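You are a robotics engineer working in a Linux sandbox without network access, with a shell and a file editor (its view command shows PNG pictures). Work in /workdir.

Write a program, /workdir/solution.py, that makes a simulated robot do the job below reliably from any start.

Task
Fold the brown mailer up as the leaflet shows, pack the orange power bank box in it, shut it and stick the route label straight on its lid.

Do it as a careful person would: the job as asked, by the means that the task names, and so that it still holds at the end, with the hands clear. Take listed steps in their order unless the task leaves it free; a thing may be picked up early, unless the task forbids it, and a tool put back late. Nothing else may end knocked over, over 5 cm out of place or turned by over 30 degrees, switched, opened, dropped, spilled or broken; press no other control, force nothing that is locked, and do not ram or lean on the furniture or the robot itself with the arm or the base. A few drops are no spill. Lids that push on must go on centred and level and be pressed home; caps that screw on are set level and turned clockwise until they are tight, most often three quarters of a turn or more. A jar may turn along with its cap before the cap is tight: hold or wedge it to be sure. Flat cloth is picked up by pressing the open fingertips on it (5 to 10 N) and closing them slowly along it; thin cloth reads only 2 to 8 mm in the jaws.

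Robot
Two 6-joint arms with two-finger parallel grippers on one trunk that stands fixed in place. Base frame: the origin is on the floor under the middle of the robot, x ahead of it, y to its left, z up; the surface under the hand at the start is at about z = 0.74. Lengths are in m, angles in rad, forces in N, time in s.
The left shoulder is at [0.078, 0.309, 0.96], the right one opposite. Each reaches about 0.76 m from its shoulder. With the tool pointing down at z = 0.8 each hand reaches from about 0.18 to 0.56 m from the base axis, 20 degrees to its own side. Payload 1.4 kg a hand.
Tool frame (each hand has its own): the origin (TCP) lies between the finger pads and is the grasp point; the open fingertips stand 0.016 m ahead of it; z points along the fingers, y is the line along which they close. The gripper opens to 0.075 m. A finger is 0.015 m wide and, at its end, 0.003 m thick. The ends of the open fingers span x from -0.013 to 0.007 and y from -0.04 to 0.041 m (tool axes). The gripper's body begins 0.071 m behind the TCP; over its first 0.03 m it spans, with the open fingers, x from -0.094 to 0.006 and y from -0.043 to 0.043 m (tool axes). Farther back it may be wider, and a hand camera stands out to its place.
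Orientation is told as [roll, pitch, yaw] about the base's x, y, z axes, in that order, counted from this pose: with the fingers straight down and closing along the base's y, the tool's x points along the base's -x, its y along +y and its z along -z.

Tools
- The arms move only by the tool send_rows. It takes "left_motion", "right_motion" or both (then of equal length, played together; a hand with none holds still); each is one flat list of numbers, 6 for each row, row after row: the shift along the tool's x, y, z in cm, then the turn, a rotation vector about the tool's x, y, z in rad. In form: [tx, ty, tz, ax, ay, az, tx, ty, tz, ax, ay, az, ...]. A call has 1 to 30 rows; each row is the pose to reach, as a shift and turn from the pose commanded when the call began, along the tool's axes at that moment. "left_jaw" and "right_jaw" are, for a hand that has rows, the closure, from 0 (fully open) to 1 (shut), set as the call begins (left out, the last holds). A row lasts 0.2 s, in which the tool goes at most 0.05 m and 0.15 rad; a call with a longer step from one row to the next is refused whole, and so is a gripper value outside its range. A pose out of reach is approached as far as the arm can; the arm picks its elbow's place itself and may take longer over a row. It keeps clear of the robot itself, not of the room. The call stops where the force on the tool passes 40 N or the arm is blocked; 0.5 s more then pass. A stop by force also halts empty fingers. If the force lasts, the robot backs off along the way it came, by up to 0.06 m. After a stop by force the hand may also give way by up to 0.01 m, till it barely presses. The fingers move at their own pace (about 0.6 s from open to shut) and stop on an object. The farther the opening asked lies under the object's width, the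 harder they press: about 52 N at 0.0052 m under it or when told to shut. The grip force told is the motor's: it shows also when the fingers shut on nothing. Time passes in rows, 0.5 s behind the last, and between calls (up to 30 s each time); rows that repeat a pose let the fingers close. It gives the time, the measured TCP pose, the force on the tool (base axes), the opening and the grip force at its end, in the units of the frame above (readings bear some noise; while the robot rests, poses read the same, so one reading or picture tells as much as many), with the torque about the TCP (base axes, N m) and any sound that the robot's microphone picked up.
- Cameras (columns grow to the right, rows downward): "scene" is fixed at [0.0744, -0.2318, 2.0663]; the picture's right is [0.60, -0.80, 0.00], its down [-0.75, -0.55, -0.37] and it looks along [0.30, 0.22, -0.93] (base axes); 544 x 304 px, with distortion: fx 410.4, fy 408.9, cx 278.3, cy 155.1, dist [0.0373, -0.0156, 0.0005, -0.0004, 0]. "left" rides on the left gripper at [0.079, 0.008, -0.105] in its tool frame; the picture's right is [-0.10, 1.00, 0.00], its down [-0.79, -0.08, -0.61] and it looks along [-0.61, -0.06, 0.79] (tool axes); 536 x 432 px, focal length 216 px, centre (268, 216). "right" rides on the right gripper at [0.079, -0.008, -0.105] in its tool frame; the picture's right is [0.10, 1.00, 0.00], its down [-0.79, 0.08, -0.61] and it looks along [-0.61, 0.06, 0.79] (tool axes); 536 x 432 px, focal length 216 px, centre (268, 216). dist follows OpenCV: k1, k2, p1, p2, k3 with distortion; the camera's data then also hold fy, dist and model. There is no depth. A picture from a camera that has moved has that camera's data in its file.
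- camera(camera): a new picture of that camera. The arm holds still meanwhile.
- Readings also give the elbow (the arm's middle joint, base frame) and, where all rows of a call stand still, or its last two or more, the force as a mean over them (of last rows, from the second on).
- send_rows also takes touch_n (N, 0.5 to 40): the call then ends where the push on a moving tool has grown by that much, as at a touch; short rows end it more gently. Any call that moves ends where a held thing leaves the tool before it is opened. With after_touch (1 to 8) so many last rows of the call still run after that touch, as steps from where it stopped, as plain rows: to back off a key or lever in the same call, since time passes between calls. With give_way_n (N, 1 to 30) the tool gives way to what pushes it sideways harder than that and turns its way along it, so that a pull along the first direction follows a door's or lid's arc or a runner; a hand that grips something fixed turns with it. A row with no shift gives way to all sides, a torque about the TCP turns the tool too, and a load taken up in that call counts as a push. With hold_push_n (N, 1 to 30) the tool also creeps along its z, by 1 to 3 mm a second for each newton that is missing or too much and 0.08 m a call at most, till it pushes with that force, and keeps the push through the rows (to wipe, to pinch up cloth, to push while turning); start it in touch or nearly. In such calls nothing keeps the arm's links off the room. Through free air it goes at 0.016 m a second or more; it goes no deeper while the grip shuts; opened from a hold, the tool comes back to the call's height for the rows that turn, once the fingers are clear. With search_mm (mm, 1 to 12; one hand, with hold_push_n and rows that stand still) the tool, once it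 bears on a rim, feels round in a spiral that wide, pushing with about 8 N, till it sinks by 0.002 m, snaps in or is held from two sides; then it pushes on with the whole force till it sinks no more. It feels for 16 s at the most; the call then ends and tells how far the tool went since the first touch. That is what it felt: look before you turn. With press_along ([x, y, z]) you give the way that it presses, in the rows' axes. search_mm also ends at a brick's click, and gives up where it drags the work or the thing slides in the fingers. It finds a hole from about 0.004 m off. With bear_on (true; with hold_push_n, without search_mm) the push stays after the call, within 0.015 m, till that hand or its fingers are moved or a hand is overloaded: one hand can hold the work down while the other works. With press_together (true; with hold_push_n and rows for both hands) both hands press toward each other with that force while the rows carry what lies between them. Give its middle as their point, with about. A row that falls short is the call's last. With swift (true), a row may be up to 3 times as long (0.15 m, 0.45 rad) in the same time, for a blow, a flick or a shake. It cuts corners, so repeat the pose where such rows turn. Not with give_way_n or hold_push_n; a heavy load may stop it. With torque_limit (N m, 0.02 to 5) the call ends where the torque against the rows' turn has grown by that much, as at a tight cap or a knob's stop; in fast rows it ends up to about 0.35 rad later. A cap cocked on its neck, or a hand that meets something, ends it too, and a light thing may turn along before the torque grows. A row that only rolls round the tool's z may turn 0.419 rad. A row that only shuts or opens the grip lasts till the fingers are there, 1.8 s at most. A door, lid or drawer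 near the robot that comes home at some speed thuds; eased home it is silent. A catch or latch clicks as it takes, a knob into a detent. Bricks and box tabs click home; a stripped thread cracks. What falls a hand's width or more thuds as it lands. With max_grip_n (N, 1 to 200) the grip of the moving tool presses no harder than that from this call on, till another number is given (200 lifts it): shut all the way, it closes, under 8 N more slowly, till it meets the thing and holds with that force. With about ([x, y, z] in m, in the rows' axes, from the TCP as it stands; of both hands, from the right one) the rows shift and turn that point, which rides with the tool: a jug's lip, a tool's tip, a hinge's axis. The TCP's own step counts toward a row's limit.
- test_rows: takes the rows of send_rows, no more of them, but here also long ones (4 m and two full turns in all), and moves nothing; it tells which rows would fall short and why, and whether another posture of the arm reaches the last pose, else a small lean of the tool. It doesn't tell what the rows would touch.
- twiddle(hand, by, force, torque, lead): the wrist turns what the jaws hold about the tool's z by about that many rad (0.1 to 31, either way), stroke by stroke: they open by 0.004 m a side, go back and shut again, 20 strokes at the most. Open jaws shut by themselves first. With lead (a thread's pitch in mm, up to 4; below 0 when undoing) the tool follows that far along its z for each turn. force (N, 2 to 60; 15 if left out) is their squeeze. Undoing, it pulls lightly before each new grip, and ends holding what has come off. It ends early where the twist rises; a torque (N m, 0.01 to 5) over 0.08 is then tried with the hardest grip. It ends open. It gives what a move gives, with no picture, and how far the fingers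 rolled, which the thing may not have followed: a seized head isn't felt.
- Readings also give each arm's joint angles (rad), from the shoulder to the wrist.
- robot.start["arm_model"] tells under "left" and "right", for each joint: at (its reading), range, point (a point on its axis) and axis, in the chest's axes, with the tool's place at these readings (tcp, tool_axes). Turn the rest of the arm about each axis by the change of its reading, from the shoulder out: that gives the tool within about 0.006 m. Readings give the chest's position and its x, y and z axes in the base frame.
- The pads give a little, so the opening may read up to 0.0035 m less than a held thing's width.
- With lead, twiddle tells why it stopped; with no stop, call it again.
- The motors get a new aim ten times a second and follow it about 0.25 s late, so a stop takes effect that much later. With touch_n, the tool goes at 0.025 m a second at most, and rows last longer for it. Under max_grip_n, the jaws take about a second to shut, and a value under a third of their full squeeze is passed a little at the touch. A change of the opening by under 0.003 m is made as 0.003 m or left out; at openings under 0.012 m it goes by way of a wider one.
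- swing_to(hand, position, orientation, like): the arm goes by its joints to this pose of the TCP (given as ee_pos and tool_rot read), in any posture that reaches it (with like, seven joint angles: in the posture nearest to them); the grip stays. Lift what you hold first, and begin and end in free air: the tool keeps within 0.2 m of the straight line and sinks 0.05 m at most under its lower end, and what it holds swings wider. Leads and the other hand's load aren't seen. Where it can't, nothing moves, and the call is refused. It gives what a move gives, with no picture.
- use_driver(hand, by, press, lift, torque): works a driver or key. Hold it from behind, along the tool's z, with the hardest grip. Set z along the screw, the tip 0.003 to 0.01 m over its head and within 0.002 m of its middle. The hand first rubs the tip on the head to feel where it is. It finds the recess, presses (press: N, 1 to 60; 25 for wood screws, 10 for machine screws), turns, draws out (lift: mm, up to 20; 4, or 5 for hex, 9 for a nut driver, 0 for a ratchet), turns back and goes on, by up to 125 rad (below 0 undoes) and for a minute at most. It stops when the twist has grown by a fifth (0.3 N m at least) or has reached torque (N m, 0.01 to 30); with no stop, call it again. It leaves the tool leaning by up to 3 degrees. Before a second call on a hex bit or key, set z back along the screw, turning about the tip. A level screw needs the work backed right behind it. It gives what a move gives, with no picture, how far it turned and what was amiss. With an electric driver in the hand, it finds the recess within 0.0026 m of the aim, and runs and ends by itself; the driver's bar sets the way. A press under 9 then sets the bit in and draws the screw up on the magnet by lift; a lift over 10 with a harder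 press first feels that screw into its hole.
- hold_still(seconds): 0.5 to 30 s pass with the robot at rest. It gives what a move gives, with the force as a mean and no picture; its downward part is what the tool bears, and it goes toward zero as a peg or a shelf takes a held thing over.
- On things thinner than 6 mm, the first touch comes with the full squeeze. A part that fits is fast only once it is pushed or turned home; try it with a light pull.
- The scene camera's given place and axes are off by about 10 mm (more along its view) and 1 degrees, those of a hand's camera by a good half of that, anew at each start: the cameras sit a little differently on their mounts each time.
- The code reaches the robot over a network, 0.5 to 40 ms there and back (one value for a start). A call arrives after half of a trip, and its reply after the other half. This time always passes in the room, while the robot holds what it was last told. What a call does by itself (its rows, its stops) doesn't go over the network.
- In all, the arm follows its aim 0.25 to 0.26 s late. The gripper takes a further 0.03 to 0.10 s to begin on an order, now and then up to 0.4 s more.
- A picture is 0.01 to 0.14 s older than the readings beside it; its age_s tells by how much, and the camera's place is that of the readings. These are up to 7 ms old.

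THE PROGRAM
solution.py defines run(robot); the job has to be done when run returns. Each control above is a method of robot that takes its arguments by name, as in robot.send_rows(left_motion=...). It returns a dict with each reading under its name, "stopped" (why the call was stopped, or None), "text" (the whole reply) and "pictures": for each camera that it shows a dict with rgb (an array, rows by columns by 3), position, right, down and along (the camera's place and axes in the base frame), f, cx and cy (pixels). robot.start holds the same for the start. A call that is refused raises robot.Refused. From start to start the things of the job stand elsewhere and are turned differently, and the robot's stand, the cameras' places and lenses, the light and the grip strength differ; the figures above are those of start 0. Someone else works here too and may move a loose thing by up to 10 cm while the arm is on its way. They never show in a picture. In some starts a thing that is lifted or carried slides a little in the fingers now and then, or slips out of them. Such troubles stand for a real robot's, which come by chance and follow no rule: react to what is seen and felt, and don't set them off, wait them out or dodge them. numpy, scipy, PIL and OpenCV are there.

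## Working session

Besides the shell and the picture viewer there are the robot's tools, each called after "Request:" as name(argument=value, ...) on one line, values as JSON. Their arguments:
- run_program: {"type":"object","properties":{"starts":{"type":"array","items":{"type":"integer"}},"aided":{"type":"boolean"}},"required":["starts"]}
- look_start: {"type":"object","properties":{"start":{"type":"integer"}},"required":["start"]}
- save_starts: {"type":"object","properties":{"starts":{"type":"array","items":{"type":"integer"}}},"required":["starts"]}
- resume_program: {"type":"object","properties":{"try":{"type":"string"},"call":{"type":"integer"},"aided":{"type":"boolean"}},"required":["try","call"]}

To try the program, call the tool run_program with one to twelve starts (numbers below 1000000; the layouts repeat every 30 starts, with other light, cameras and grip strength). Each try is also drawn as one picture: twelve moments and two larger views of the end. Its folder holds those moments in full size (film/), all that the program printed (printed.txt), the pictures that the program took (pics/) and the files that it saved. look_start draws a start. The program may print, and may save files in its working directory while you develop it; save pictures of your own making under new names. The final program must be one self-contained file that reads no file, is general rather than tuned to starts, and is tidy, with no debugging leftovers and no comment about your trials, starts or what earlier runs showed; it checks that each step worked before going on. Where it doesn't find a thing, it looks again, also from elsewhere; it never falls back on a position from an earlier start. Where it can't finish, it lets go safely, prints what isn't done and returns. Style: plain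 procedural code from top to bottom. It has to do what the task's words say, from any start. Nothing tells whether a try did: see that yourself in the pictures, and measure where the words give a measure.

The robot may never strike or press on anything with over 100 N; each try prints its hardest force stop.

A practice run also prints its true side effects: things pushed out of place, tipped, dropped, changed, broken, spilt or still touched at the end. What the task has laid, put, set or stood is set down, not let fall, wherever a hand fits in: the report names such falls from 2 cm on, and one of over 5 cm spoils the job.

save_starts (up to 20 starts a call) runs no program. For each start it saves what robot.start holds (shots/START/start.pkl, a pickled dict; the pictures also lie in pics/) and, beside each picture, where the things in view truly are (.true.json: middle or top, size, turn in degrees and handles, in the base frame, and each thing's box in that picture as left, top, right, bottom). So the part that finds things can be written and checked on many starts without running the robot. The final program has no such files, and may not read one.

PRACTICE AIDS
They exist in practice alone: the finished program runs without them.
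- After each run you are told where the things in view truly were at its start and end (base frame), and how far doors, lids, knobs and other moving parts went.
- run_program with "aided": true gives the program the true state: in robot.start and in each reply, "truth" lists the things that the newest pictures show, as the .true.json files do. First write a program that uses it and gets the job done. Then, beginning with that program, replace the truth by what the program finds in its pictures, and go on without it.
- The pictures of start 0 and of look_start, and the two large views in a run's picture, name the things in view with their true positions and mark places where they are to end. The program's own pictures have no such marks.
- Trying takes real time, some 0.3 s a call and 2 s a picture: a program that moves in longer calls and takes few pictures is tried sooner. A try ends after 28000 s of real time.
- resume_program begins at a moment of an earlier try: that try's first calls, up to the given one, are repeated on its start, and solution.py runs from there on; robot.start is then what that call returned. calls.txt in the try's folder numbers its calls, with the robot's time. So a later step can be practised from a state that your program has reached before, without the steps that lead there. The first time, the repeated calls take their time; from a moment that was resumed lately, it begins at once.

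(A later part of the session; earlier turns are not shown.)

```bash
cd /workdir; wc -l src/*.py; cat src/b_arm.py src/c_motion.py
```

```text
   207 src/a_geometry.py
   159 src/b_arm.py
   315 src/c_motion.py
   329 src/d_vision.py
    94 src/e_room.py
   154 src/f_calibrate.py
   202 src/g_observe.py
   234 src/h_carry.py
   157 src/i_walls.py
   235 src/j_sides.py
   101 src/k_bank.py
   223 src/l_lid.py
   111 src/m_label.py
    61 src/n_run.py
  2582 total
# ---------------------------------------------------------------- the arms

SIDE = {'left': -1, 'right': 1}
FOOT = {hand: pose([60, -300 * SIDE[hand], 960]) for hand in HANDS}
JOINTS = [0, 1, 3, 4, 5, 6]
LOW = np.array([-2.58, -1.53, 0.04, -1.53, 0.04, -2.05])
HIGH = np.array([3.01, 2.05, 2.85, 1.53, 3.10, 2.05])
LINKS = np.array([(20, 0, 0), (0, 0, 264), (-60, 0, 245), (0, 0, 74), (0, 0, 0), (44, 0, 166.3)])
STIFFNESS = np.array([80, 80, 80, 10, 10, 10]) * 1e3       # of the motors, N mm / rad
SAG = np.array([0, 1.3, 1.3, 10, 8, 10]) * 1e-6            # of the gears behind them, rad / (N mm)
BACKLASH = np.array([2, 1.5, 0.7, 1.3, 2.8, 1.7]) * 1e-3
FRICTION = np.array([6, 11, 12, 18, 16, 13]) * 1e-3        # how far a moving joint trails its aim
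LOAD_FRICTION = np.array([0, 2, 1.2, 4.5, 3, 0]) * 1e-6    # and how much more under load, rad / (N mm)
DROOP = np.array([0, 0.5, 0.7, 0, 0, 0]) * 1e-6            # how far it rests below its aim, rad / (N mm)
DOWN = np.diag([-1.0, 1.0, -1.0])
TIP = np.array([0, 0, 16.0])
OPEN = 75.0


def chain(hand, q):
    """The tool's pose, the joints' axes and a point on each, for one posture or many."""
    s, foot = SIDE[hand], S.arm[hand].foot
    q = np.asarray(q, float) - [0, 0, 0, 0, np.pi / 2, 0]
    R, p = foot[:3, :3], np.broadcast_to(foot[:3, 3], q.shape[:-1] + (3,))
    axes, points = [], []
    for j, axis in enumerate((s * Z, Y, Y, Y, s * X, s * Z)):
        R = R @ spin(axis, q[..., j])
        axes.append(R @ axis)
        points.append(p)
        p = p + R @ LINKS[j]
    return pose(p, R), np.stack(axes, -2), np.stack(points, -2)


def forward(hand, q):
    return chain(hand, q)[0]


def posture(hand, T):
    """Joint angles for tool poses; NaN where the arm is too short."""
    s, T = SIDE[hand], inverse(S.arm[hand].foot) @ T
    wrist = T[..., :3, 3] - T[..., :3, :3] @ LINKS[5]
    yaw = np.arctan2(wrist[..., 1], wrist[..., 0])
    R = spin(Z, -yaw) @ T[..., :3, :3]
    pitch = np.arctan2(R[..., 0, 2], R[..., 2, 2]) % (2 * np.pi)
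    out = np.hypot(wrist[..., 0], wrist[..., 1]) - LINKS[0, 0] - LINKS[3, 2] * np.sin(pitch)
    up = wrist[..., 2] - LINKS[3, 2] * np.cos(pitch)
    upper, fore = np.linalg.norm(LINKS[1:3], axis=1)
    with np.errstate(invalid='ignore'):
        bend = np.arccos((out ** 2 + up ** 2 - upper ** 2 - fore ** 2) / (2 * upper * fore))
    shoulder = np.arctan2(out, up) - np.arctan2(fore * np.sin(bend), upper + fore * np.cos(bend))
    elbow = bend + np.arctan2(-LINKS[2, 0], LINKS[2, 2])
    return np.stack([s * yaw, shoulder, elbow, pitch - shoulder - elbow,
                     np.pi / 2 - s * np.arcsin(np.clip(R[..., 1, 2], -1, 1)),
                     s * np.arctan2(R[..., 1, 0], R[..., 1, 1])], -1)


def told_pose(hand, q):
    """The pose that the robot reports, or must be told, for motor angles."""
    return FOOT[hand] @ inverse(S.arm[hand].foot) @ forward(hand, q)


def motor_angles(hand, told):
    return posture(hand, S.arm[hand].foot @ inverse(FOOT[hand]) @ told)


def joint_margin(q):
    """How far postures keep from the joints' ends, in rad; below 0 if out of reach."""
    return np.nan_to_num(np.minimum(q - LOW, HIGH - q), nan=-1).min(-1)


def load_torques(axes, points, place, force):
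    return (axes * np.cross(place[..., None, :] - points, np.asarray(force, float)[..., None, :])).sum(-1)


def weight_torques(hand, q):
    T, axes, points = chain(hand, q)
    total = 0
    for weight, last_joint, place in ((11.8, 1, (points[..., 1, :] + points[..., 2, :]) / 2),
                                      (9.8, 2, (points[..., 2, :] + points[..., 3, :]) / 2),
                                      (4.9, 4, points[..., 4, :]), (7.8, 5, apply(T, [-35, 0, -100]))):
        total = total + load_torques(axes, points, place, -weight * Z) * (np.arange(6) <= last_joint)
    return total


def misreading(hand, q):
    """True joint angles less the motors' readings."""
    return S.arm[hand].zero + S.arm[hand].sag * weight_torques(hand, q)


def trailing(hand, q, heading):
    """How far joints that turn one way or the other stay behind what they are told."""
    load = weight_torques(hand, q)
    return np.sign(heading) * (S.arm[hand].friction + LOAD_FRICTION * np.abs(load)) - DROOP * load


def tool_pose(hand):
    """Where the tool truly is."""
    arm = S.arm[hand]
    lag = arm.aim + arm.lead - arm.read
    strain = np.sign(lag) * BACKLASH + SAG * STIFFNESS * (lag - np.clip(lag, *trailing(hand, arm.read, [[-1], [1]])))
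    return forward(hand, arm.read + misreading(hand, arm.read) - strain)


# ---------------------------------------------------------------- keeping clear

FINGER_BALLS = np.array([(0, 2, 11, 5.5), (-2, 3, -4, 8), (-14, 3, -6, 7), (-3, 5, -24, 11), (-26, 5, -24, 11),
                         (-4, 10, -45, 13), (-30, 10, -45, 13), (-56, 10, -48, 12), (-85, 10, -57, 12)], float)
PALM_BALLS = np.array([(x, y, -80, 19) for x in (-12, -46, -80) for y in (-25, 0, 25)] + [
    (-44, 0, -112, 34), (-44, 0, -145, 34), (-44, 0, -172, 38), (79, 0, -105, 18), (45, 0, -118, 13),
    (15, 0, -115, 13)], float)

NO_LOAD = np.zeros((0, 4))

TRUNK = [(pose([0, 0, 600]), np.array([168, 480, 262])), (pose([-50, 0, 1000]), np.array([110, 130, 400])),
         (pose([60, 300, 900]), np.array([66, 66, 110])), (pose([60, -300, 900]), np.array([66, 66, 110]))]


def arm_balls(hand, q, gap):
    """Centres and radii of balls that cover fingers, palm, camera and arm. The two fingertips come first."""
    T, axes, points = chain(hand, q)
    fingers = [(x, s * (y + gap / 2), z, r) for x, y, z, r in FINGER_BALLS for s in (1, -1)]
    balls = np.vstack([fingers, PALM_BALLS, S.arm[hand].load])
    elbow, wrist = points[..., 2:3, :], points[..., 3:4, :]
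    forearm = elbow + (wrist - elbow) * np.linspace(0, 1, 6)[:, None]
    motor = points[..., 4:5, :] + SIDE[hand] * axes[..., 4:5, :] * np.array([[-70], [39]])
    return np.concatenate([apply(T, balls[:, :3]), motor, forearm], -2), np.r_[balls[:, 3], 43, 29, [54] * 5, 46]


def balls_now(hand):
    return arm_balls(hand, S.arm[hand].q, S.arm[hand].gap)


def gap_to_blocks(balls, blocks):
    """For each posture, the least distance from the balls to any of the blocks."""
    centres, radii = balls
    if not blocks:
        return np.full(centres.shape[:-2], 1e3)
    poses, halves = (np.array(part) for part in zip(*blocks))
    axes = poses[:, :3, :3].transpose(1, 2, 0).reshape(3, -1)
    origins = np.einsum('bi,bij->jb', poses[:, :3, 3], poses[:, :3, :3])
    beyond = np.abs((centres @ axes).reshape(*centres.shape[:-1], 3, -1) - origins) - halves.T
    distance = np.sqrt((np.maximum(beyond, 0) ** 2).sum(-2)) + np.minimum(beyond.max(-2), 0)
    return (distance.min(-1) - radii).min(-1)


def gap_to_balls(balls, others):
    a, b = balls[0], np.swapaxes(others[0], -1, -2)
    distance = np.sqrt(np.abs((a * a).sum(-1)[..., None] + (b * b).sum(-2)[..., None, :] - 2 * a @ b))
    return (distance - balls[1][:, None] - others[1]).min((-1, -2))


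def gap_to_table(balls):
    return (balls[0][..., 2] - balls[1]).min(-1) - TABLE


def gap_to_trunk(balls):
    return gap_to_blocks(balls, TRUNK)


# ---------------------------------------------------------------- moving

def way(p, R, tip=TIP, push=(0, 0, 0)):
    """A waypoint: the tool's point `tip` lies at p, its axes are R, and it bears on things with `push`."""
    return SimpleNamespace(p=np.array(p, float), R=R, tip=np.array(tip, float), push=np.array(push, float))


def placed(frame, ways):
    """Waypoints given in a frame, in the base frame."""
    R = frame[..., :3, :3]
    return [way(frame[..., :3, 3] + rotated(R, w.p), R @ w.R, w.tip, rotated(R, w.push)) for w in ways]


def shifted(w, by=0, back=0):
    """A waypoint without its push, shifted, and drawn back along the fingers."""
    return way(w.p + by - back * w.R[..., 2], w.R, w.tip)


def way_now(hand):
    T = forward(hand, S.arm[hand].q)
    return way(apply(T, TIP), T[:3, :3])


def pose_of(w):
    return pose(w.p - rotated(w.R, w.tip), w.R)


def take_readings(reply):
    for hand in HANDS:
        arm = S.arm[hand]
        R = Rotation.from_euler('xyz', reply[hand + '_tool_rot']).as_matrix() @ DOWN
        arm.read = motor_angles(hand, pose(np.array(reply[hand + '_ee_pos']) * 1e3, R))
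        if not np.abs(arm.read - np.array(reply[hand + '_joint angles'])[JOINTS]).max() < 0.004:
            arm.read = np.array(reply[hand + '_joint angles'])[JOINTS]
        arm.gap, arm.squeeze = reply[hand + '_finger_gap'] * 1e3, reply[hand + '_finger_force']
    S.clicks += 'click' in reply['text']


def restart_from_readings(hand, command=None):
    """Plan on from where the arm is; `command` is the pose that it was last told, if not that same one."""
    arm = S.arm[hand]
    arm.command = told_pose(hand, arm.read) if command is None else command
    arm.aim, arm.lead = arm.read, np.nan_to_num(motor_angles(hand, arm.command) - arm.read)
    arm.q, arm.push, arm.extra = arm.read + misreading(hand, arm.read), np.zeros(3), 0


def send(aims, jaws=None, **options):
    """Run the motors through lists of aims, leading each joint by the lag that its friction causes."""
    poses, sources = {hand: [S.arm[hand].command] for hand in aims}, []
    for k in range(len(next(iter(aims.values())))):
        steps = {}
        for hand in aims:
            arm, change = S.arm[hand], aims[hand][k] - S.arm[hand].aim
            arm.aim = aims[hand][k]
            arm.lead = np.where(np.abs(change) > 3e-4, trailing(hand, arm.aim, change) + np.sign(change) * BACKLASH, arm.lead)
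            steps[hand] = difference(told_pose(hand, np.clip(arm.aim + arm.lead, LOW, HIGH)), poses[hand][-1])
        rows = 1 + int(max(max(np.linalg.norm(d[:3]) / 48, np.linalg.norm(d[3:]) / 0.145) for d in steps.values()))
        sources += [k] * rows
        for hand, step in steps.items():
            poses[hand] += [nudged(poses[hand][-1], step * (i + 1) / rows) for i in range(rows)]
    for first in range(0, len(sources), 30):
        call = dict(options)
        for hand in aims:
            batch = inverse(S.arm[hand].command) @ np.array(poses[hand][1:][first:first + 30])
            S.arm[hand].command = poses[hand][1:][first:first + 30][-1]
            call[hand + '_motion'] = np.c_[batch[:, :3, 3] / 10, to_rotvec(batch[:, :3, :3])].ravel().tolist()
            if hand in (jaws or {}):
                call[hand + '_jaw'] = float(1 - jaws[hand] / OPEN)
        reply = S.robot.send_rows(**call)
        take_readings(reply)
        if reply['stopped'] or 'out of reach' in reply['text']:
            halted = HANDS if reply['stopped'] else aims
            for hand in halted:
                S.arm[hand].command, S.arm[hand].lost = told_pose(hand, S.arm[hand].read), True
            cut = re.search(r'row (\d+).*held thing left', reply['stopped'] or '')
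            if cut and not any(S.arm[hand].busy and f'({hand} hand)' in reply['stopped'] for hand in HANDS):
                for hand in HANDS:
                    if hand not in aims and S.arm[hand].busy:
                        send({hand: [S.arm[hand].aim]})
                return send({hand: aims[hand][sources[first + int(cut[1]) - 1]:] for hand in aims}, jaws, **options)
            for hand in halted:
                restart_from_readings(hand)
            raise Failed(reply['stopped'] or 'the arm fell short of a pose')


def motor_aims(hand, q, tip=TIP, push=(0, 0, 0)):
    """What the motors must read for the arm to take postures and push there."""
    T, axes, points = chain(hand, q)
    return q - misreading(hand, q) + load_torques(axes, points, apply(T, tip), push) * (1 / STIFFNESS + SAG)


def move(ways, speed=100, jaws=None, insist=False, **options):
    """Move one or both hands in straight lines through lists of waypoints; speed is in mm a second.

    With `insist`, the hands go on making up for what drive() has found them to lack.
    """
    for hand in ways:
        S.arm[hand].extra = S.arm[hand].extra * insist
    aims = {hand: [] for hand in ways}
    state = {hand: (S.arm[hand].q, S.arm[hand].push) for hand in ways}
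    for i in range(max(map(len, ways.values()))):
        legs, rows = {}, 1
        for hand in ways:
            w, (q, push) = ways[hand][min(i, len(ways[hand]) - 1)], state[hand]
            begin = forward(hand, q) @ pose(w.tip)
            step = difference(pose(w.p, w.R), begin)
            legs[hand] = (w, begin, step, push)
            rows = max(rows, np.linalg.norm(step[:3]) / (0.2 * speed), np.linalg.norm(step[3:]) / 0.08,
                       np.linalg.norm(w.push - push) / 4)
        shares = np.linspace(0, 1, int(np.ceil(rows - 1e-3)) + 1)[1:]
        for hand, (w, begin, step, push) in legs.items():
            q = posture(hand, np.array([nudged(begin, step * t) for t in shares]) @ pose(-w.tip))
            if joint_margin(q).min() < -0.03:
                raise Failed(f'the {hand} hand cannot reach {np.round(w.p)}')
            aims[hand] += list(motor_aims(hand, q, w.tip, push + (w.push - push) * shares[:, None]) + S.arm[hand].extra)
            state[hand] = (q[-1], w.push)
    for hand in ways:
        S.arm[hand].q, S.arm[hand].push = state[hand]
    send(aims, jaws, **options)


def drive(ways, most=20, speed=60):
    """Go through waypoints against a springy load, making up after each for what an arm lacks, by `most` mm at most."""
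    for step in zip(*ways.values()):
        move({hand: [w] for hand, w in zip(ways, step)}, speed, insist=True)
        for hand, w in zip(ways, step):
            arm = S.arm[hand]
            extra = arm.extra + 0.8 * (arm.q - posture(hand, tool_pose(hand)))
            arm.extra = extra * min(1, most / max(np.linalg.norm(apply(forward(hand, arm.q + extra), w.tip) - w.p), 1))


def set_jaws(hand, gap, force=None):
    options = {} if force is None else {'max_grip_n': force}
    send({hand: [S.arm[hand].aim]}, {hand: gap}, **options)


def wait(seconds):
    take_readings(S.robot.hold_still(seconds=seconds))


def settle(hand):
    """In free air, take out what the arm still lacks to its aim."""
    arm = S.arm[hand]
    for _ in range(2):
        lacking = arm.aim - arm.read
        if np.linalg.norm(apply(forward(hand, arm.aim), TIP) - apply(forward(hand, arm.read), TIP)) < 1.5:
            return
        lag, rest = arm.lead + lacking, trailing(hand, arm.aim, 0)
        friction = trailing(hand, arm.aim, 1) - rest
        turned_back = rest + np.sign(lacking) * np.clip(np.abs(lag - rest), 0.75 * friction, 1.25 * friction)
        arm.lead = np.where(lacking * (arm.lead - rest) > 0, lag, np.where(np.abs(lacking) > 0.003, turned_back, arm.lead))
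        send({hand: [arm.aim]})


def clearance(hand, q, gap, blocks):
    """How far postures keep from the table, the trunk, the other arm and the blocks."""
    balls = arm_balls(hand, q, gap)
    return np.minimum.reduce([gap_to_table(balls), gap_to_trunk(balls) - 10, gap_to_blocks(balls, blocks),
                              gap_to_balls(balls, balls_now(OTHER[hand])) - 8])


def joint_path(hand, corners, per_row=1):
    """Postures along straight lines in joint space, so many to a row."""
    path = []
    for a, b in zip(corners, corners[1:]):
        probe = forward(hand, np.linspace(a, b, 9))
        length = np.linalg.norm(np.diff(probe[:, :3, 3], axis=0), axis=1).sum()
        rows = int(max(length / 38, np.linalg.norm(b - a) / 0.13)) + 1
        path += list(np.linspace(a, b, rows * per_row + 1)[1:])


def stopovers(hand, begin, goal, count):
    """Random postures above and behind those on the direct way between two."""
    random = np.random.default_rng(S.failures)
    T = forward(hand, begin + (goal - begin) * np.clip(random.uniform(-1, 2, (count, 1)), 0, 1))
    fingers, spread = T[:, :3, 2], random.uniform(0.1, 1, (count, 1))
    shift = spread * (Z * random.uniform(0, 300, (count, 1)) + random.normal(0, 50, (count, 3)))
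    tilt = spread * (np.cross(Z, fingers) * random.random((count, 1)) + random.normal(0, 0.25, (count, 3)))
    q = posture(hand, pose(T[:, :3, 3] + shift - fingers * random.uniform(0, 90, (count, 1)), from_rotvec(tilt) @ T[:, :3, :3]))
    return q[joint_margin(q) > 0.05]


def free_path(hand, goal, gap, blocks):
    """A short path in joint space that keeps 25 mm clear, or near its two ends as far as they do."""
    ends = np.array([S.arm[hand].q, goal])
    room, places = clearance(hand, ends, gap, blocks), forward(hand, ends)[:, :3, 3]

    def is_free(q, gain):
        away = np.linalg.norm(forward(hand, q)[:, None, :3, 3] - places, axis=-1)
        return clearance(hand, q, gap, blocks) >= np.minimum(25, (room - 2 + gain * away).min(1))

    for count, gain in ((100, 0.1), (200, 0.03), (400, 0)):
        nodes = stopovers(hand, *ends, count)
        nodes = np.vstack([ends, nodes[is_free(nodes, 2 * gain)]])
        cost = np.linalg.norm(nodes[:, None] - nodes, axis=-1) ** 1.2 + 0.4
        checked = set()
        for _ in range(400):
            lengths, toward = dijkstra(cost, indices=1, return_predecessors=True)
            if lengths[0] > 100:
                break
            route = [0]
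            while route[-1] != 1:
                route.append(toward[route[-1]])
            for leg in set(zip(route, route[1:])) - checked:
                if is_free(joint_path(hand, nodes[list(leg)], 3), gain).all():
                    checked.add(leg)
                else:
                    cost[leg] = cost[leg[::-1]] = 1e3
            if checked >= set(zip(route, route[1:])):
                return joint_path(hand, nodes[route])
    raise Failed(f'the {hand} hand has no free way')


def travel(hand, goal, gap=None):
    """Bring a hand through free air to a posture, and its jaws to an opening."""
    arm = S.arm[hand]
    if joint_margin(goal) < -0.03:
        raise Failed(f'the {hand} hand cannot reach its goal')
    path = free_path(hand, goal, max(arm.gap, gap or 0), obstacles() + blocks_of(S.mailer))
    arm.q, arm.push, arm.extra = goal, np.zeros(3), 0
    send({hand: list(motor_aims(hand, np.vstack([path, goal])))}, None if gap is None else {hand: gap})
    if arm.lost:
        command_anew(hand)


def command_anew(hand):
    """After a call that was cut short, make sure of the commanded pose again by naming one."""
    T = told_pose(hand, S.arm[hand].aim)
    take_readings(S.robot.swing_to(hand=hand, position=(T[:3, 3] / 1e3).tolist(), orientation=Rotation.from_matrix(
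        T[:3, :3] @ DOWN).as_euler('xyz').tolist(), like=np.insert(S.arm[hand].aim, 2, 0).tolist()))
    restart_from_readings(hand, T)
    S.arm[hand].lost = False


def parking(hand):
    return posture(hand, pose([200, -500 * SIDE[hand], 990], pointing(-Z, [-1, SIDE[hand] * 0.6, 0])))


def park(hand, gap=None):
    if np.abs(S.arm[hand].q - parking(hand)).max() > 0.15:
        travel(hand, parking(hand), gap)


def obstacles():
    return list(S.things.values())


# ---------------------------------------------------------------- planning

def ease(hand, ways, gap=0, blocks=(), other=None, at=None):
    """The room that a hand has along waypoints: in its joints, and to the trunk, things, blocks and the other arm.

    The fingertips may touch the table and the blocks, and the hand may come close to the thing that it is `at`.
    Waypoints may hold many variants; each gets its own number.
    """
    q = posture(hand, np.array(np.broadcast_arrays(*map(pose_of, ways))).reshape(len(ways), -1, 4, 4))
    aims = motor_aims(hand, q, TIP, np.array(np.broadcast_arrays(*[w.push for w in ways])).reshape(len(ways), -1, 3))
    balls, told = arm_balls(hand, q, gap), arm_balls(hand, aims, gap)
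    body = (balls[0][..., 6:, :], balls[1][6:])
    rooms = [150 * joint_margin(q), 150 * joint_margin(aims), 50 * (q[..., 2] - 0.55), gap_to_trunk(told) - 8,
             gap_to_table(body) + 8, gap_to_blocks(body, blocks) + 8]
    rooms += [gap_to_blocks(balls, [block]) + (12 if name == at else -5) for name, block in S.things.items()]
    if other:
        rooms += [gap_to_balls(balls, other) - 8, gap_to_balls(told, other) - 16]
    room = np.nan_to_num(np.min(np.broadcast_arrays(*rooms), 0), nan=-150)
    return room.min(0) - 2 * np.log(np.exp((room.min(0) - room) / 10).mean(0))


def balls_at(hand, w, gap):
    """Balls that cover an arm at a waypoint, both where it is and where it is told to be."""
    q = posture(hand, pose_of(w))
    centres, radii = arm_balls(hand, np.array([q, motor_aims(hand, q, w.tip, w.push)]), gap)
    return np.vstack(centres), np.tile(radii, 2)


def search(rooms, rounds=10, **options):
    """Pick the options that leave the most room. Each is a list of values, or a tuple: least, most liked and most.

    rooms(**options) gets a column of values for each option, and gives some rooms for each row; the least counts.
    """
    random = np.random.default_rng(S.failures)
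    smooth = np.array([isinstance(option, tuple) for option in options.values()])
    liked = np.array([(o[1] - o[0]) / (o[2] - o[0]) if isinstance(o, tuple) else 0 for o in options.values()])

    def values(shares):
        return {name: mix(o[0], o[2], share) if isinstance(o, tuple) else np.array(o)[(share * len(o)).astype(int)]
                for (name, o), share in zip(options.items(), shares)}

    fresh, pool = random.random((120, len(options))), np.zeros((0, len(options) + 2))
    fresh[:16, smooth] = liked[smooth]
    for _ in range(rounds):
        room = np.min(np.broadcast_arrays(*rooms(**values(fresh.T[..., None])), fresh[:, 0] + 25), 0)
        merit = np.minimum(room, 25) - 6 * np.abs(fresh - liked)[:, smooth].sum(1)
        pool = np.vstack([pool, np.c_[merit, room, fresh]])
        pool = pool[np.argsort(-pool[:, 0])[:14]]
        if pool[0, 0] > 24:
            break
        a, b, c = pool[random.integers([[6], [14], [14]], size=(3, 40)), 2:]
        fresh = np.where(smooth, np.clip(a + 0.6 * (b - c) + random.normal(0, 0.04, a.shape), 0, 1), a)
    return SimpleNamespace(room=pool[0, 1], merit=pool[0, 0], options=values(pool[0, 2:]))


def best_hand(planner, m):
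    """The hand for which planner(m, hand) gives the better plan, and that plan."""
    return max(((hand, planner(m, hand)) for hand in HANDS), key=lambda choice: choice[1].merit)


def agreed(plan):
    """A plan's options, if it leaves enough room."""
    if plan.room < -6:
        raise Failed('there is no room for the hand')
    return plan.options
```

```bash
cd /workdir; cat src/g_observe.py src/h_carry.py
```

```text
# ---------------------------------------------------------------- looking round

def looks_at(hand, target, near, far, lowest, highest=85):
    """Random postures, well clear of everything, in which the hand's camera looks at a point from between two distances."""
    random, n = np.random.default_rng(2), 2500
    bearing, rise = random.uniform(0, 360, (n, 1)), random.uniform(lowest, highest, (n, 1))
    out = cos(rise) * (cos(bearing) * X + sin(bearing) * Y) + sin(rise) * Z
    lens = pointing(random.normal(0, 0.1, (n, 3)) - out, X + 0.01 * Y, random.uniform(0, 360, (n, 1))) @ turn(X, -15)
    q = posture(hand, pose(target + out * random.uniform(near, far, (n, 1)), lens) @ inverse(S.arm[hand].mount))
    q = q[(joint_margin(q) > 0.1) & (q[:, 2] > 0.6)]
    return q[clearance(hand, q, OPEN, obstacles() + blocks_of(S.mailer)) > 32]


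def find(finder, what):
    """Find a thing in the scene picture; failing that with the free hands parked, and then from their cameras."""
    free = [hand for hand in HANDS if not S.arm[hand].busy]
    for camera in ['scene', 'scene'] + 2 * free:
        if camera != 'scene':
            postures = looks_at(camera, np.array([450, -180 * SIDE[camera], TABLE]), 380, 480, 55)
            travel(camera, postures[np.random.default_rng().integers(len(postures))])
        found = finder(look(camera))
        if found is not None:
            return found
        for hand in free:
            park(hand)
    raise Failed(f'{what} is not to be seen')


def survey():
    """Find everything on the table."""
    for hand in HANDS:
        park(hand, OPEN)
    S.table = find(find_table, 'the table')
    S.edges = GRID[S.table].min(0)[:2], GRID[S.table].max(0)[:2]
    S.things['leaflet'] = (find(find_leaflet, 'the leaflet') @ LEAFLET_AT, LEAFLET)
    S.things['feeder'] = (find(find_feeder, 'the label feeder') @ FEEDER_AT, FEEDER)
    S.mailer = mailer(find(find_blank, 'the mailer'), FLAT)
    S.things['bank'] = (find(find_bank, 'the power bank box'), BANK)


def hidden(eye, points, balls):
    rays = points - eye
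    shares = np.clip((balls[0] - eye) @ rays.T / (rays ** 2).sum(1), 0, 1)
    return (np.linalg.norm(eye + shares[..., None] * rays - balls[0][:, None], axis=-1) < balls[1][:, None]).any(0)


def doubt_left(hand, q, m, spread):
    """How unsure the mailer's pose and creases would still be after a picture from a posture."""
    view, own = view_from(hand, forward(hand, q)), arm_balls(hand, q, S.arm[hand].gap)
    eye, edges = view.T[:3, 3], visible_edges(view, m, slice(None, None, 2))
    seen = ~hidden(eye, edges.points, (own[0][:18], own[1][:18] + 3)) & ~hidden(eye, edges.points, balls_now(OTHER[hand]))
    rays = edges.points - eye
    behind = eye + rays * (TABLE - eye[2]) / np.minimum(rays[:, 2:], -1)
    backed = edges.clear & (within_table(behind) > 10) & (behind[:, 0] < S.things['leaflet'][0][0, 3] - 90)
    camera, rates = edge_rates(view, edges, m)
    J = np.c_[rates, camera]
    information = (J.T * seen * np.where(backed, 1, 0.04)) @ J + np.diag(np.r_[spread, spreads(1.3, 0.3)] ** -2.0)
    return np.sqrt(np.diag(np.linalg.inv(information)))[:len(spread)]


def take_best_view(hands, m, doubts, highest=85):
    """Bring one of some hands to where its camera tells most about the creases that are in doubt."""
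    spread, names = mailer_spread(2.5, 1, doubts), [name for name in doubts if doubts[name] > 4]
    target = np.mean([(m.poses[name] @ MIDDLE[name])[:3, 3] for name in names], 0)
    wanted = [5 + NAMES.index(name) for name in names]

    def cost(choice):
        hand, q = choice
        return np.log(1 + doubt_left(hand, q, m, spread)[wanted] ** 2).mean() + 0.12 * np.linalg.norm(q - S.arm[hand].q)

    choices = [(hand, q) for hand in hands for q in looks_at(hand, target, 170, 330, 12, highest)[:70 // len(hands)]]
    for hand, q in sorted(choices, key=cost)[:3]:
        try:
            return travel(hand, q)
        except Failed:
            continue


def shows_mailer(hand):
    view = view_from(hand, tool_pose(hand))
    return visible_edges(view, S.mailer, slice(None, None, 2)).clear.sum() > 25 and pixel_size(view, S.mailer.box) < 2


def observe(folds=None, shift=2.5, eyes=()):
    """Find the mailer anew. `folds` gives the expected angle and its doubt for creases that have changed.

    One of the hands in `eyes` first goes to where it sees those creases best.
    """
    folds = {name: (angle, 3) for name, angle in S.mailer.folds.items() if abs(angle) > 3} | (folds or {})
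    m = S.mailer = folded(S.mailer, {name: angle for name, (angle, _) in folds.items()} | S.fixed)
    doubts = {name: doubt for name, (_, doubt) in folds.items() if name not in S.fixed}
    if eyes and max(doubts.values(), default=0) > 4:
        take_best_view(eyes, m, doubts)
    for widen in (1, 2, 3):
        views = [look('scene')] + [look(hand) for hand in HANDS if shows_mailer(hand)]
        if widen > 1:
            m = moved(m, search_mailer(views[0], m, [(130, 10, 42, 6), (8, 2, 6, 2)])[0])
        fit = track_mailer(views, m, mailer_spread(shift, shift / 2.5, {n: d * widen for n, d in doubts.items()}))
        if fit.count > 60 and max(misfit(view, fit.mailer) for view in views) < 0.03 * widen:
            S.mailer = mailer(on_table(*fit.mailer.box[:2, 3], yaw_of(fit.mailer.box)), fit.mailer.folds | S.fixed)
            return
        if widen > 1:
            for hand in HANDS:
                if not S.arm[hand].busy:
                    park(hand)
    raise Failed('the mailer does not look as expected')


def make_room(hand, ways):
    """Park the other hand, if it is free and in the way."""
    other = OTHER[hand]
    near = min(gap_to_balls(balls_at(hand, w, OPEN), balls_now(other)) for w in ways) < 40
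    if near and not S.arm[other].busy:
        park(other)


def reach(hand, ways, gap):
    """Travel to the first of some waypoints."""
    make_room(hand, ways)
    travel(hand, posture(hand, pose_of(ways[0])), gap)
    return ways


def approach(hand, ways_for, gap):
    """Travel to the first of the waypoints that ways_for(mailer) gives, look again from there, and give them anew."""
    before = reach(hand, ways_for(S.mailer), gap)
    observe()
    ways = ways_for(S.mailer)
    if np.linalg.norm(ways[0].p - before[0].p) > 20:
        raise Failed('the mailer was moved')
    return ways


def grasp(hand, force, least, most):
    """Shut the jaws, and check by their opening that they hold what they should."""
    set_jaws(hand, 0, force)
    wait(0.5)
    if not least < S.arm[hand].gap < most:
        raise Failed(f'the {hand} hand got no proper grip')
    S.arm[hand].busy = True


def let_go(hand, gap=30, back=50):
    if S.arm[hand].push.any():
        move({hand: [shifted(way_now(hand))]})
    set_jaws(hand, gap, 200)
    S.arm[hand].busy, S.arm[hand].load = False, NO_LOAD
    move({hand: [shifted(way_now(hand), back=back)]}, 80)


def back_off(hand):
    """Let go of whatever a hand holds, after setting the power bank box down, and draw the hand back."""
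    arm, blocks = S.arm[hand], obstacles() + blocks_of(S.mailer)
    if len(arm.load) and 44 < arm.gap < 54:
        put_bank_back(hand)
    move({hand: [shifted(way_now(hand))]})
    set_jaws(hand, min(OPEN, arm.gap + 20) * (arm.gap > 1), 200)
    arm.busy, arm.load = False, NO_LOAD
    if clearance(hand, arm.q, arm.gap, blocks) < 25:
        retreats = [shifted(way_now(hand), up * Z - SIDE[hand] * out * Y, back) for up, out, back in
                    ((12, 0, 45), (45, 0, 15), (10, 40, 25), (50, 0, 0), (5, 50, 0), (20, 0, 15))]
        q = posture(hand, np.array([pose_of(w) for w in retreats]))
        move({hand: [retreats[np.argmax((joint_margin(q) > 0) & (np.nan_to_num(np.minimum(
            gap_to_trunk(arm_balls(hand, q, arm.gap)), gap_to_balls(arm_balls(hand, q, arm.gap), balls_now(OTHER[hand])))) > 12))]]}, 60)


def with_both_hands(action):
    """Do something with each hand; one that cannot tries again after the other."""
    waiting = sorted(HANDS, key=lambda hand: S.arm[hand].busy)
    for _ in range(4):
        if waiting:
            try:
                action(waiting[0])
                del waiting[0]
            except Failed as reason:
                print(f'{action.__name__} went wrong: {reason}')
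                waiting.reverse()


def attempt(step, *arguments):
    """Run one step; if it goes wrong, back off and see how things stand.

    A step names in S.unsure the creases that it has begun to work on.
    """
    S.last_step, S.failed_step, S.unsure = step, None, []
    try:
        step(*arguments)
    except Failed as reason:
        print(f'{step.__name__} went wrong: {reason}')
        S.failed_step, S.failures = step, S.failures + 1
        with_both_hands(back_off)
        take_stock()
        with_both_hands(park)


def take_stock():
    try:
        observe({name: (S.mailer.folds[name], 20) for name in S.unsure}, 10, HANDS)
    except Failed as reason:
        print(reason)
    if 'bank' not in S.things and not S.packed:
        S.things['bank'] = (find(find_bank, 'the power bank box'), BANK)
# ---------------------------------------------------------------- taking hold of the mailer

WALL = 59.7
GRIPS = dict(along=[-28, 28], side=[1, -1])     # beside the front wall's notch, with the camera to either end


def ray(degrees):
    return cos(degrees) * X + sin(degrees) * Z


def across(degrees, side, lean):
    """In a crease's frame: the fingers close across the crease and point at it from an angle, leaning along it."""
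    return pointing(sin(lean) * Y - cos(lean) * ray(degrees), side * Y)


def front_way(m, along, side, lean, angle=90, height=36, press=0):
    """Gripping the front wall, with the wall at an angle."""
    grip = way(along * Y + height * ray(angle), across(angle, side, lean), push=-press * Z)
    return placed(crease_frame(m, 'front'), [grip])[0]


def anchor_way(m, along, side, lean, tilt, gap, behind, height=1.5, press=0, pull=0, toward_outer=0):
    """Astride the front crease, with the inner fingertip on the base, `behind` the crease."""
    R, thickness = across(90 + tilt, side, lean), 1.25 * (1 + np.sign(tilt))
    shift = side * toward_outer * gap * Y
    p = along * Y - (behind + thickness) * X + height * Z + rotated(R, shift)
    tip = TIP - side * (gap / 2 + thickness) * Y + shift
    return placed(crease_frame(m, 'front'), [way(p, R, tip, -pull * X - press * Z)])[0]


def landing_ways(m, k, tilt, press):
    return [anchor_way(m, **k, tilt=tilt, gap=OPEN, behind=11.8, height=height, press=force, toward_outer=share)
            for height, force, share in ((35 + 0.6 * m.folds['front'], 0, 0), (9, 0, 0), (-3, 0, 0), (1.5, press, 0.2 * (tilt < 0)))]


def land(hand, k, tilt, press):
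    """Set the open fingers down astride the front wall, the inner one pinning the base."""
    ways = approach(hand, lambda m: landing_ways(m, k, tilt, press), OPEN)
    S.unsure = ['front']
    move({hand: ways[:2]}, 60)
    settle(hand)
    move({hand: ways[2:]}, 30)


def gather(hand, k):
    """Grip the front wall where it stands low: the outer finger closes under it step by step and stands it up."""
    land(hand, k, 0, 12)
    for gap, behind in ((WALL + 1, 9), (WALL - 5, 7), (WALL - 12, 5), (WALL - 22, 4), (18, 4)):
        move({hand: [anchor_way(S.mailer, **k, tilt=0, gap=gap + 1, behind=behind, press=12, pull=3)]})
        set_jaws(hand, gap, 200)
        if S.arm[hand].squeeze > 24:
            raise Failed('the front wall jams between the fingers')
    move({hand: [front_way(S.mailer, **k, height=3)]}, 40)
    grasp(hand, 25, 1, 6)
    S.mailer = folded(S.mailer, {'front': 90})


def seize_ways(m, along, side, lean):
    angle = max(m.folds['front'], 66)
    grip = way(along * Y + 36 * ray(m.folds['front']), across(angle, side, lean))
    return placed(crease_frame(m, 'front'), [shifted(grip, 42 * ray(angle)), grip])


def seize(hand, k):
    """Grip the front wall where it stands high."""
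    ways = approach(hand, lambda m: seize_ways(m, **k), 45)
    S.unsure = ['front']
    move({hand: ways}, 60)
    grasp(hand, 25, 1, 6)


def side_way(m, mark, lean=35, height=24, press=0):
    """Gripping a side wall that is rolled in."""
    grip = way(SIGN[mark] * 84.8 * X + height * Z, pointing(sin(lean) * Y - cos(lean) * Z, -Y), push=-press * Z)
    return placed(m.box, [grip])[0]


def seize_side(hand, mark):
    move({hand: approach(hand, lambda m: [side_way(m, mark, height=80), side_way(m, mark)], 36)}, 60)
    grasp(hand, 25, 4, 14)


# ---------------------------------------------------------------- moving the mailer

def table_room(m, boxes):
    """How far the mailer, at some poses, keeps from the things and the robot, and its base from the table's edges."""
    free = (GRID[..., 0] > 125).astype(np.uint8)
    for T, half in obstacles():
        corners = apply(T, np.array(list(itertools.product((-1, 1), repeat=3))) * half)
        cv2.fillConvexPoly(free, cv2.convexHull(((corners - GRID[0, 0])[:, 1::-1] / 4).round().astype(np.int32)), 0)
    distance = 4 * (cv2.distanceTransform(free, cv2.DIST_L2, 5) - cv2.distanceTransform(1 - free, cv2.DIST_L2, 5))
    poses = np.array(list(moved(m, np.eye(4)).poses.values()))[EDGE_OWNERS[::5]]
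    points = rotated(poses[:, :3, :3], EDGE_POINTS[::5]) + poses[:, :3, 3]
    cells = np.clip((apply(boxes, points) - GRID[0, 0])[..., :2] / 4, 0, np.array(free.shape) - 1).round().astype(int)
    return np.minimum(distance[cells[..., 0], cells[..., 1]].min(-1), within_table(boxes[..., :3, 3]) - 35)


def station(m, liked, planners):
    """A place for the mailer at which all of some plans leave room: where it is, or else near a liked place."""
    offsets = np.array(list(itertools.product(range(-80, 121, 20), range(-80, 201, 20), range(-30, 31, 10))))
    boxes = on_table(*(liked + offsets).T)
    spare = table_room(m, boxes)
    cost = np.linalg.norm(offsets / [50, 70, 25], axis=1) + np.exp((25 - spare) / 10)
    trials, here = [], abs(wrap(yaw_of(m.box) - liked[2])) < 38
    for _ in range(12):
        box = m.box if here and not trials else boxes[cost.argmin()]
        bonus = (box is m.box) * (13 if S.last_step in (carry_by_front, carry_by_side) else 7)
        room = table_room(m, box) + bonus
        for planner in list(planners):
            if room > max([worst for worst, _ in trials], default=-1e3):
                room = min(room, planner(moved(m, box)).room + bonus)
                planners = [planner] + [other for other in planners if other is not planner]
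        trials.append((room, box))
        if room > 14 - 1.2 * len(trials):
            break
        apart = np.c_[boxes[:, :2, 3] - box[:2, 3], wrap(liked[2] + offsets[:, 2] - yaw_of(box))] / [45, 45, 18]
        cost += 2.5 * np.exp(-(apart ** 2).sum(1))
    return max(trials, key=lambda trial: trial[0])[1]


def carry_leg(m, goal, grips):
    """Plan the mailer's way over the table; give the grip to begin with and the poses to take it through.

    Each grip is a hand, how much it is shunned, and a waypoint each for taking hold and for carrying. The way may change grips.
    """
    xs, ys = (m.box[i, 3] + np.arange(-700, 701, 25) for i in range(2))
    xs, ys = xs[(xs > min(240, m.box[0, 3]) - 30) & (xs < 690)], ys[(ys > -260) & (ys < 450)]
    places = np.stack(np.meshgrid(xs, ys, yaw_of(m.box) + np.arange(0, 360, 12), indexing='ij'), -1)
    boxes = on_table(*np.moveaxis(places, -1, 0))
    spare = table_room(m, boxes)
    spare[[0, -1]] = spare[:, [0, -1]] = -1e3
    usable = spare > min(-10, table_room(m, m.box) - 10)
    taking, toll = np.full((2, len(grips) + 1) + spare.shape, np.inf)
    for i, (hand, shunned, *ways) in enumerate(grips):
        for costs, w in zip((taking, toll), ways):
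            T = boxes[usable] @ (inverse(m.box) @ pose_of(w))
            q = posture(hand, T)
            body = apply(T, [(0, 0, -20), (-60, 0, -80), (60, 0, -105), (-44, 0, -170)]), np.full(4, 45)
            room = np.minimum.reduce([150 * joint_margin(q), 50 * np.nan_to_num(q[:, 2] - 0.55), gap_to_trunk(body) - 12])
            costs[i][usable] = np.where(room > 0, 1 + shunned + 6 * np.exp(-room / 8) + np.exp((25 - spare[usable]) / 8), np.inf)
    index, taking = np.arange(toll.size, dtype=np.int32).reshape(toll.shape), np.maximum(taking, toll)
    steps, held = list(itertools.product((-1, 0, 1), repeat=3)), np.isfinite(toll)
    valid, hub = np.isfinite(taking), np.broadcast_to(index[-1], toll.shape)
    first = np.concatenate([index[held]] * len(steps) + [index[valid], hub[valid]])
    second = np.concatenate([np.roll(index, step, (1, 2, 3))[held] for step in steps] + [hub[valid], index[valid]])
    costs = np.concatenate([toll[held] * np.linalg.norm(step) for step in steps] + [taking[valid] * 15] * 2)
    begin, end = (np.linalg.norm(np.c_[places[..., :2].reshape(-1, 2) - T[:2, 3], 2 * wrap(
        places[..., 2].ravel() - yaw_of(T))], axis=1) for T in (m.box, goal))
    total, before = dijkstra(csr_matrix((costs, (first, second)), (toll.size,) * 2), indices=index[-1].flat[begin.argmin()],
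                             return_predecessors=True)
    route = [index[-1].flat[(total[index[-1].ravel()] + 3 * end ** 1.5).argmin()]]
    while before[route[0]] >= 0:
        route.insert(0, before[route[0]])
    layers, cells = np.divmod(route, spare.size)
    if len(route) < 3:
        if not valid.reshape(len(toll), -1)[:, cells[0]].any():
            raise Failed('the mailer cannot be carried from here')
        return taking.reshape(len(toll), -1)[:, cells[0]].argmin(), m.box[None]
    count = (layers[1:] != layers[1]).argmax()
    path = places.reshape(-1, 3)[cells[1:count + 1]]
    if count == len(route) - 2 and end[cells[-1]] < 45:
        path = np.vstack([path[:max(1, count - 1)], [*goal[:2, 3], yaw_of(goal)]])
    path[:, 2] = np.unwrap(path[:, 2], period=360)
    path[1:-1] = (path[:-2] + path[1:-1] + path[2:]) / 3
    return layers[1], on_table(*path.T)


def carry(hand, grip, boxes, press=1):
    """Slide the mailer, a little lifted where it is gripped, through some poses."""
    local = placed(inverse(S.mailer.box), [grip])
    ways = [placed(pose(4 * Z) @ box, local)[0] for box in boxes]
    make_room(hand, ways)
    S.mailer = moved(S.mailer, boxes[-1])
    move({hand: ways + [way(ways[-1].p - 4 * Z, ways[-1].R, push=-press * Z)]}, 110)


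def carry_by_front(goal):
    """Carry the mailer by its front wall, as far toward a goal as one grip will do."""
    low = S.mailer.folds['front'] < 58
    choices = [(hand, dict(along=along, side=side, lean=lean)) for hand in HANDS
               for along, side, lean in itertools.product(*GRIPS.values(), (-28, -14, 0, 14, 28))]
    whims = np.random.default_rng(S.failures).random(len(choices)) * min(S.failures, 1)
    grips = [(hand, abs(k['lean']) / 50 + whim, (landing_ways(S.mailer, k, 0, 0) if low else seize_ways(S.mailer, **k))[0],
              front_way(S.mailer, **k, height=3 if low else 36)) for (hand, k), whim in zip(choices, whims)]
    chosen, boxes = carry_leg(S.mailer, goal, grips)
    hand, k = choices[chosen]
    (gather if low else seize)(hand, k)
    rest = max(S.mailer.folds['front'] * (not low), 48)
    carry(hand, front_way(S.mailer, **k, height=3 if low else 36), boxes)
    if low:
        wait(max(1, 7 - len(boxes) / 3))
        set_jaws(hand, OPEN, 200)
        S.arm[hand].busy = False
        aside = shifted(way_now(hand), 14 * crease_frame(S.mailer, 'front')[:3, 0] + 2 * Z)
        move({hand: [aside, shifted(aside, 70 * Z)]}, 80)
    else:
        let_go(hand, 45)
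    observe({'front': (rest, 8)}, 12, [hand])


def shove_ways(m, edge, distance, rise, bearing, roll):
    """A shut fingertip on the table pushes one of the flat blank's edges; also gives where that leaves the blank."""
    point, inward = (part[np.ravel(edge)].reshape(np.shape(edge)[:-1] + (3,)) for part in (EDGE_POINTS * [1, 1, 0], -EDGE_NORMALS))
    R = pointing(cos(rise) * (cos(bearing) * X + sin(bearing) * Y) - sin(rise) * Z, -X, roll)
    ways = placed(m.box, [way(point + ahead * inward + height * Z, np.eye(3), push=-press * Z) for ahead, height, press in
                          ((-14, 40, 0), (-14, 0, 0), (-14, 0, 3), (distance, 0, 3), (distance - 10, 0, 1), (distance - 10, 40, 0))])
    centre = np.array([0, 55, 0])
    lever = np.cross(point - centre, inward)[..., 2:]
    slide = distance / (1 + (lever / 125) ** 2)
    R_slid = spin(Z, (slide * lever / 125 ** 2)[..., 0])
    return [way(w.p, R, push=w.push) for w in ways], m.box @ pose(centre + slide * inward - R_slid @ centre, R_slid)


def shove_blank():
    """Push the flat blank to where its front wall can be pinched."""
    beside = np.round(EDGE_POINTS[:, None, :2] + EDGE_NORMALS[:, None, :2] * np.array([[3], [12], [26]]) + 279.5).astype(int)
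    edges = np.flatnonzero((cv2.dilate(PLAN, np.ones((3, 3)))[tuple(np.clip(beside, 0, 559).T[::-1])] < 0).all(0))

    def plan(hand, pincher):
        def rooms(along, side, lean, **k):
            ways, box = shove_ways(S.mailer, **k)
            after = np.min(np.broadcast_arrays(*pinch_rooms(moved(S.mailer, box), pincher, along=along, side=side, lean=lean)), 0)
            hopeless = np.linalg.norm(apply(box, CREASE['front'])[:, :2] - [380, 50], axis=1) * (after < -100)
            return [3 * ease(hand, ways), 3 * within_table(ways[0].p), 3 * table_room(S.mailer, box), after - 8 - hopeless / 5]
        return search(rooms, 20, edge=list(edges), distance=(15, 40, 100), rise=(55, 85, 90), bearing=(-70, 0, 70),
                      roll=(-120, 0, 120), **GRIPS, lean=(-25, 0, 25))

    hand, best = max(((hand, plan(hand, pincher)) for hand in HANDS for pincher in HANDS), key=lambda choice: choice[1].merit)
    k = {name: value for name, value in best.options.items() if name not in ('along', 'side', 'lean')}
    move({hand: approach(hand, lambda m: shove_ways(m, **k)[0], 0)}, 50)
    S.mailer = moved(S.mailer, shove_ways(S.mailer, **k)[1])
    observe(shift=20)
```

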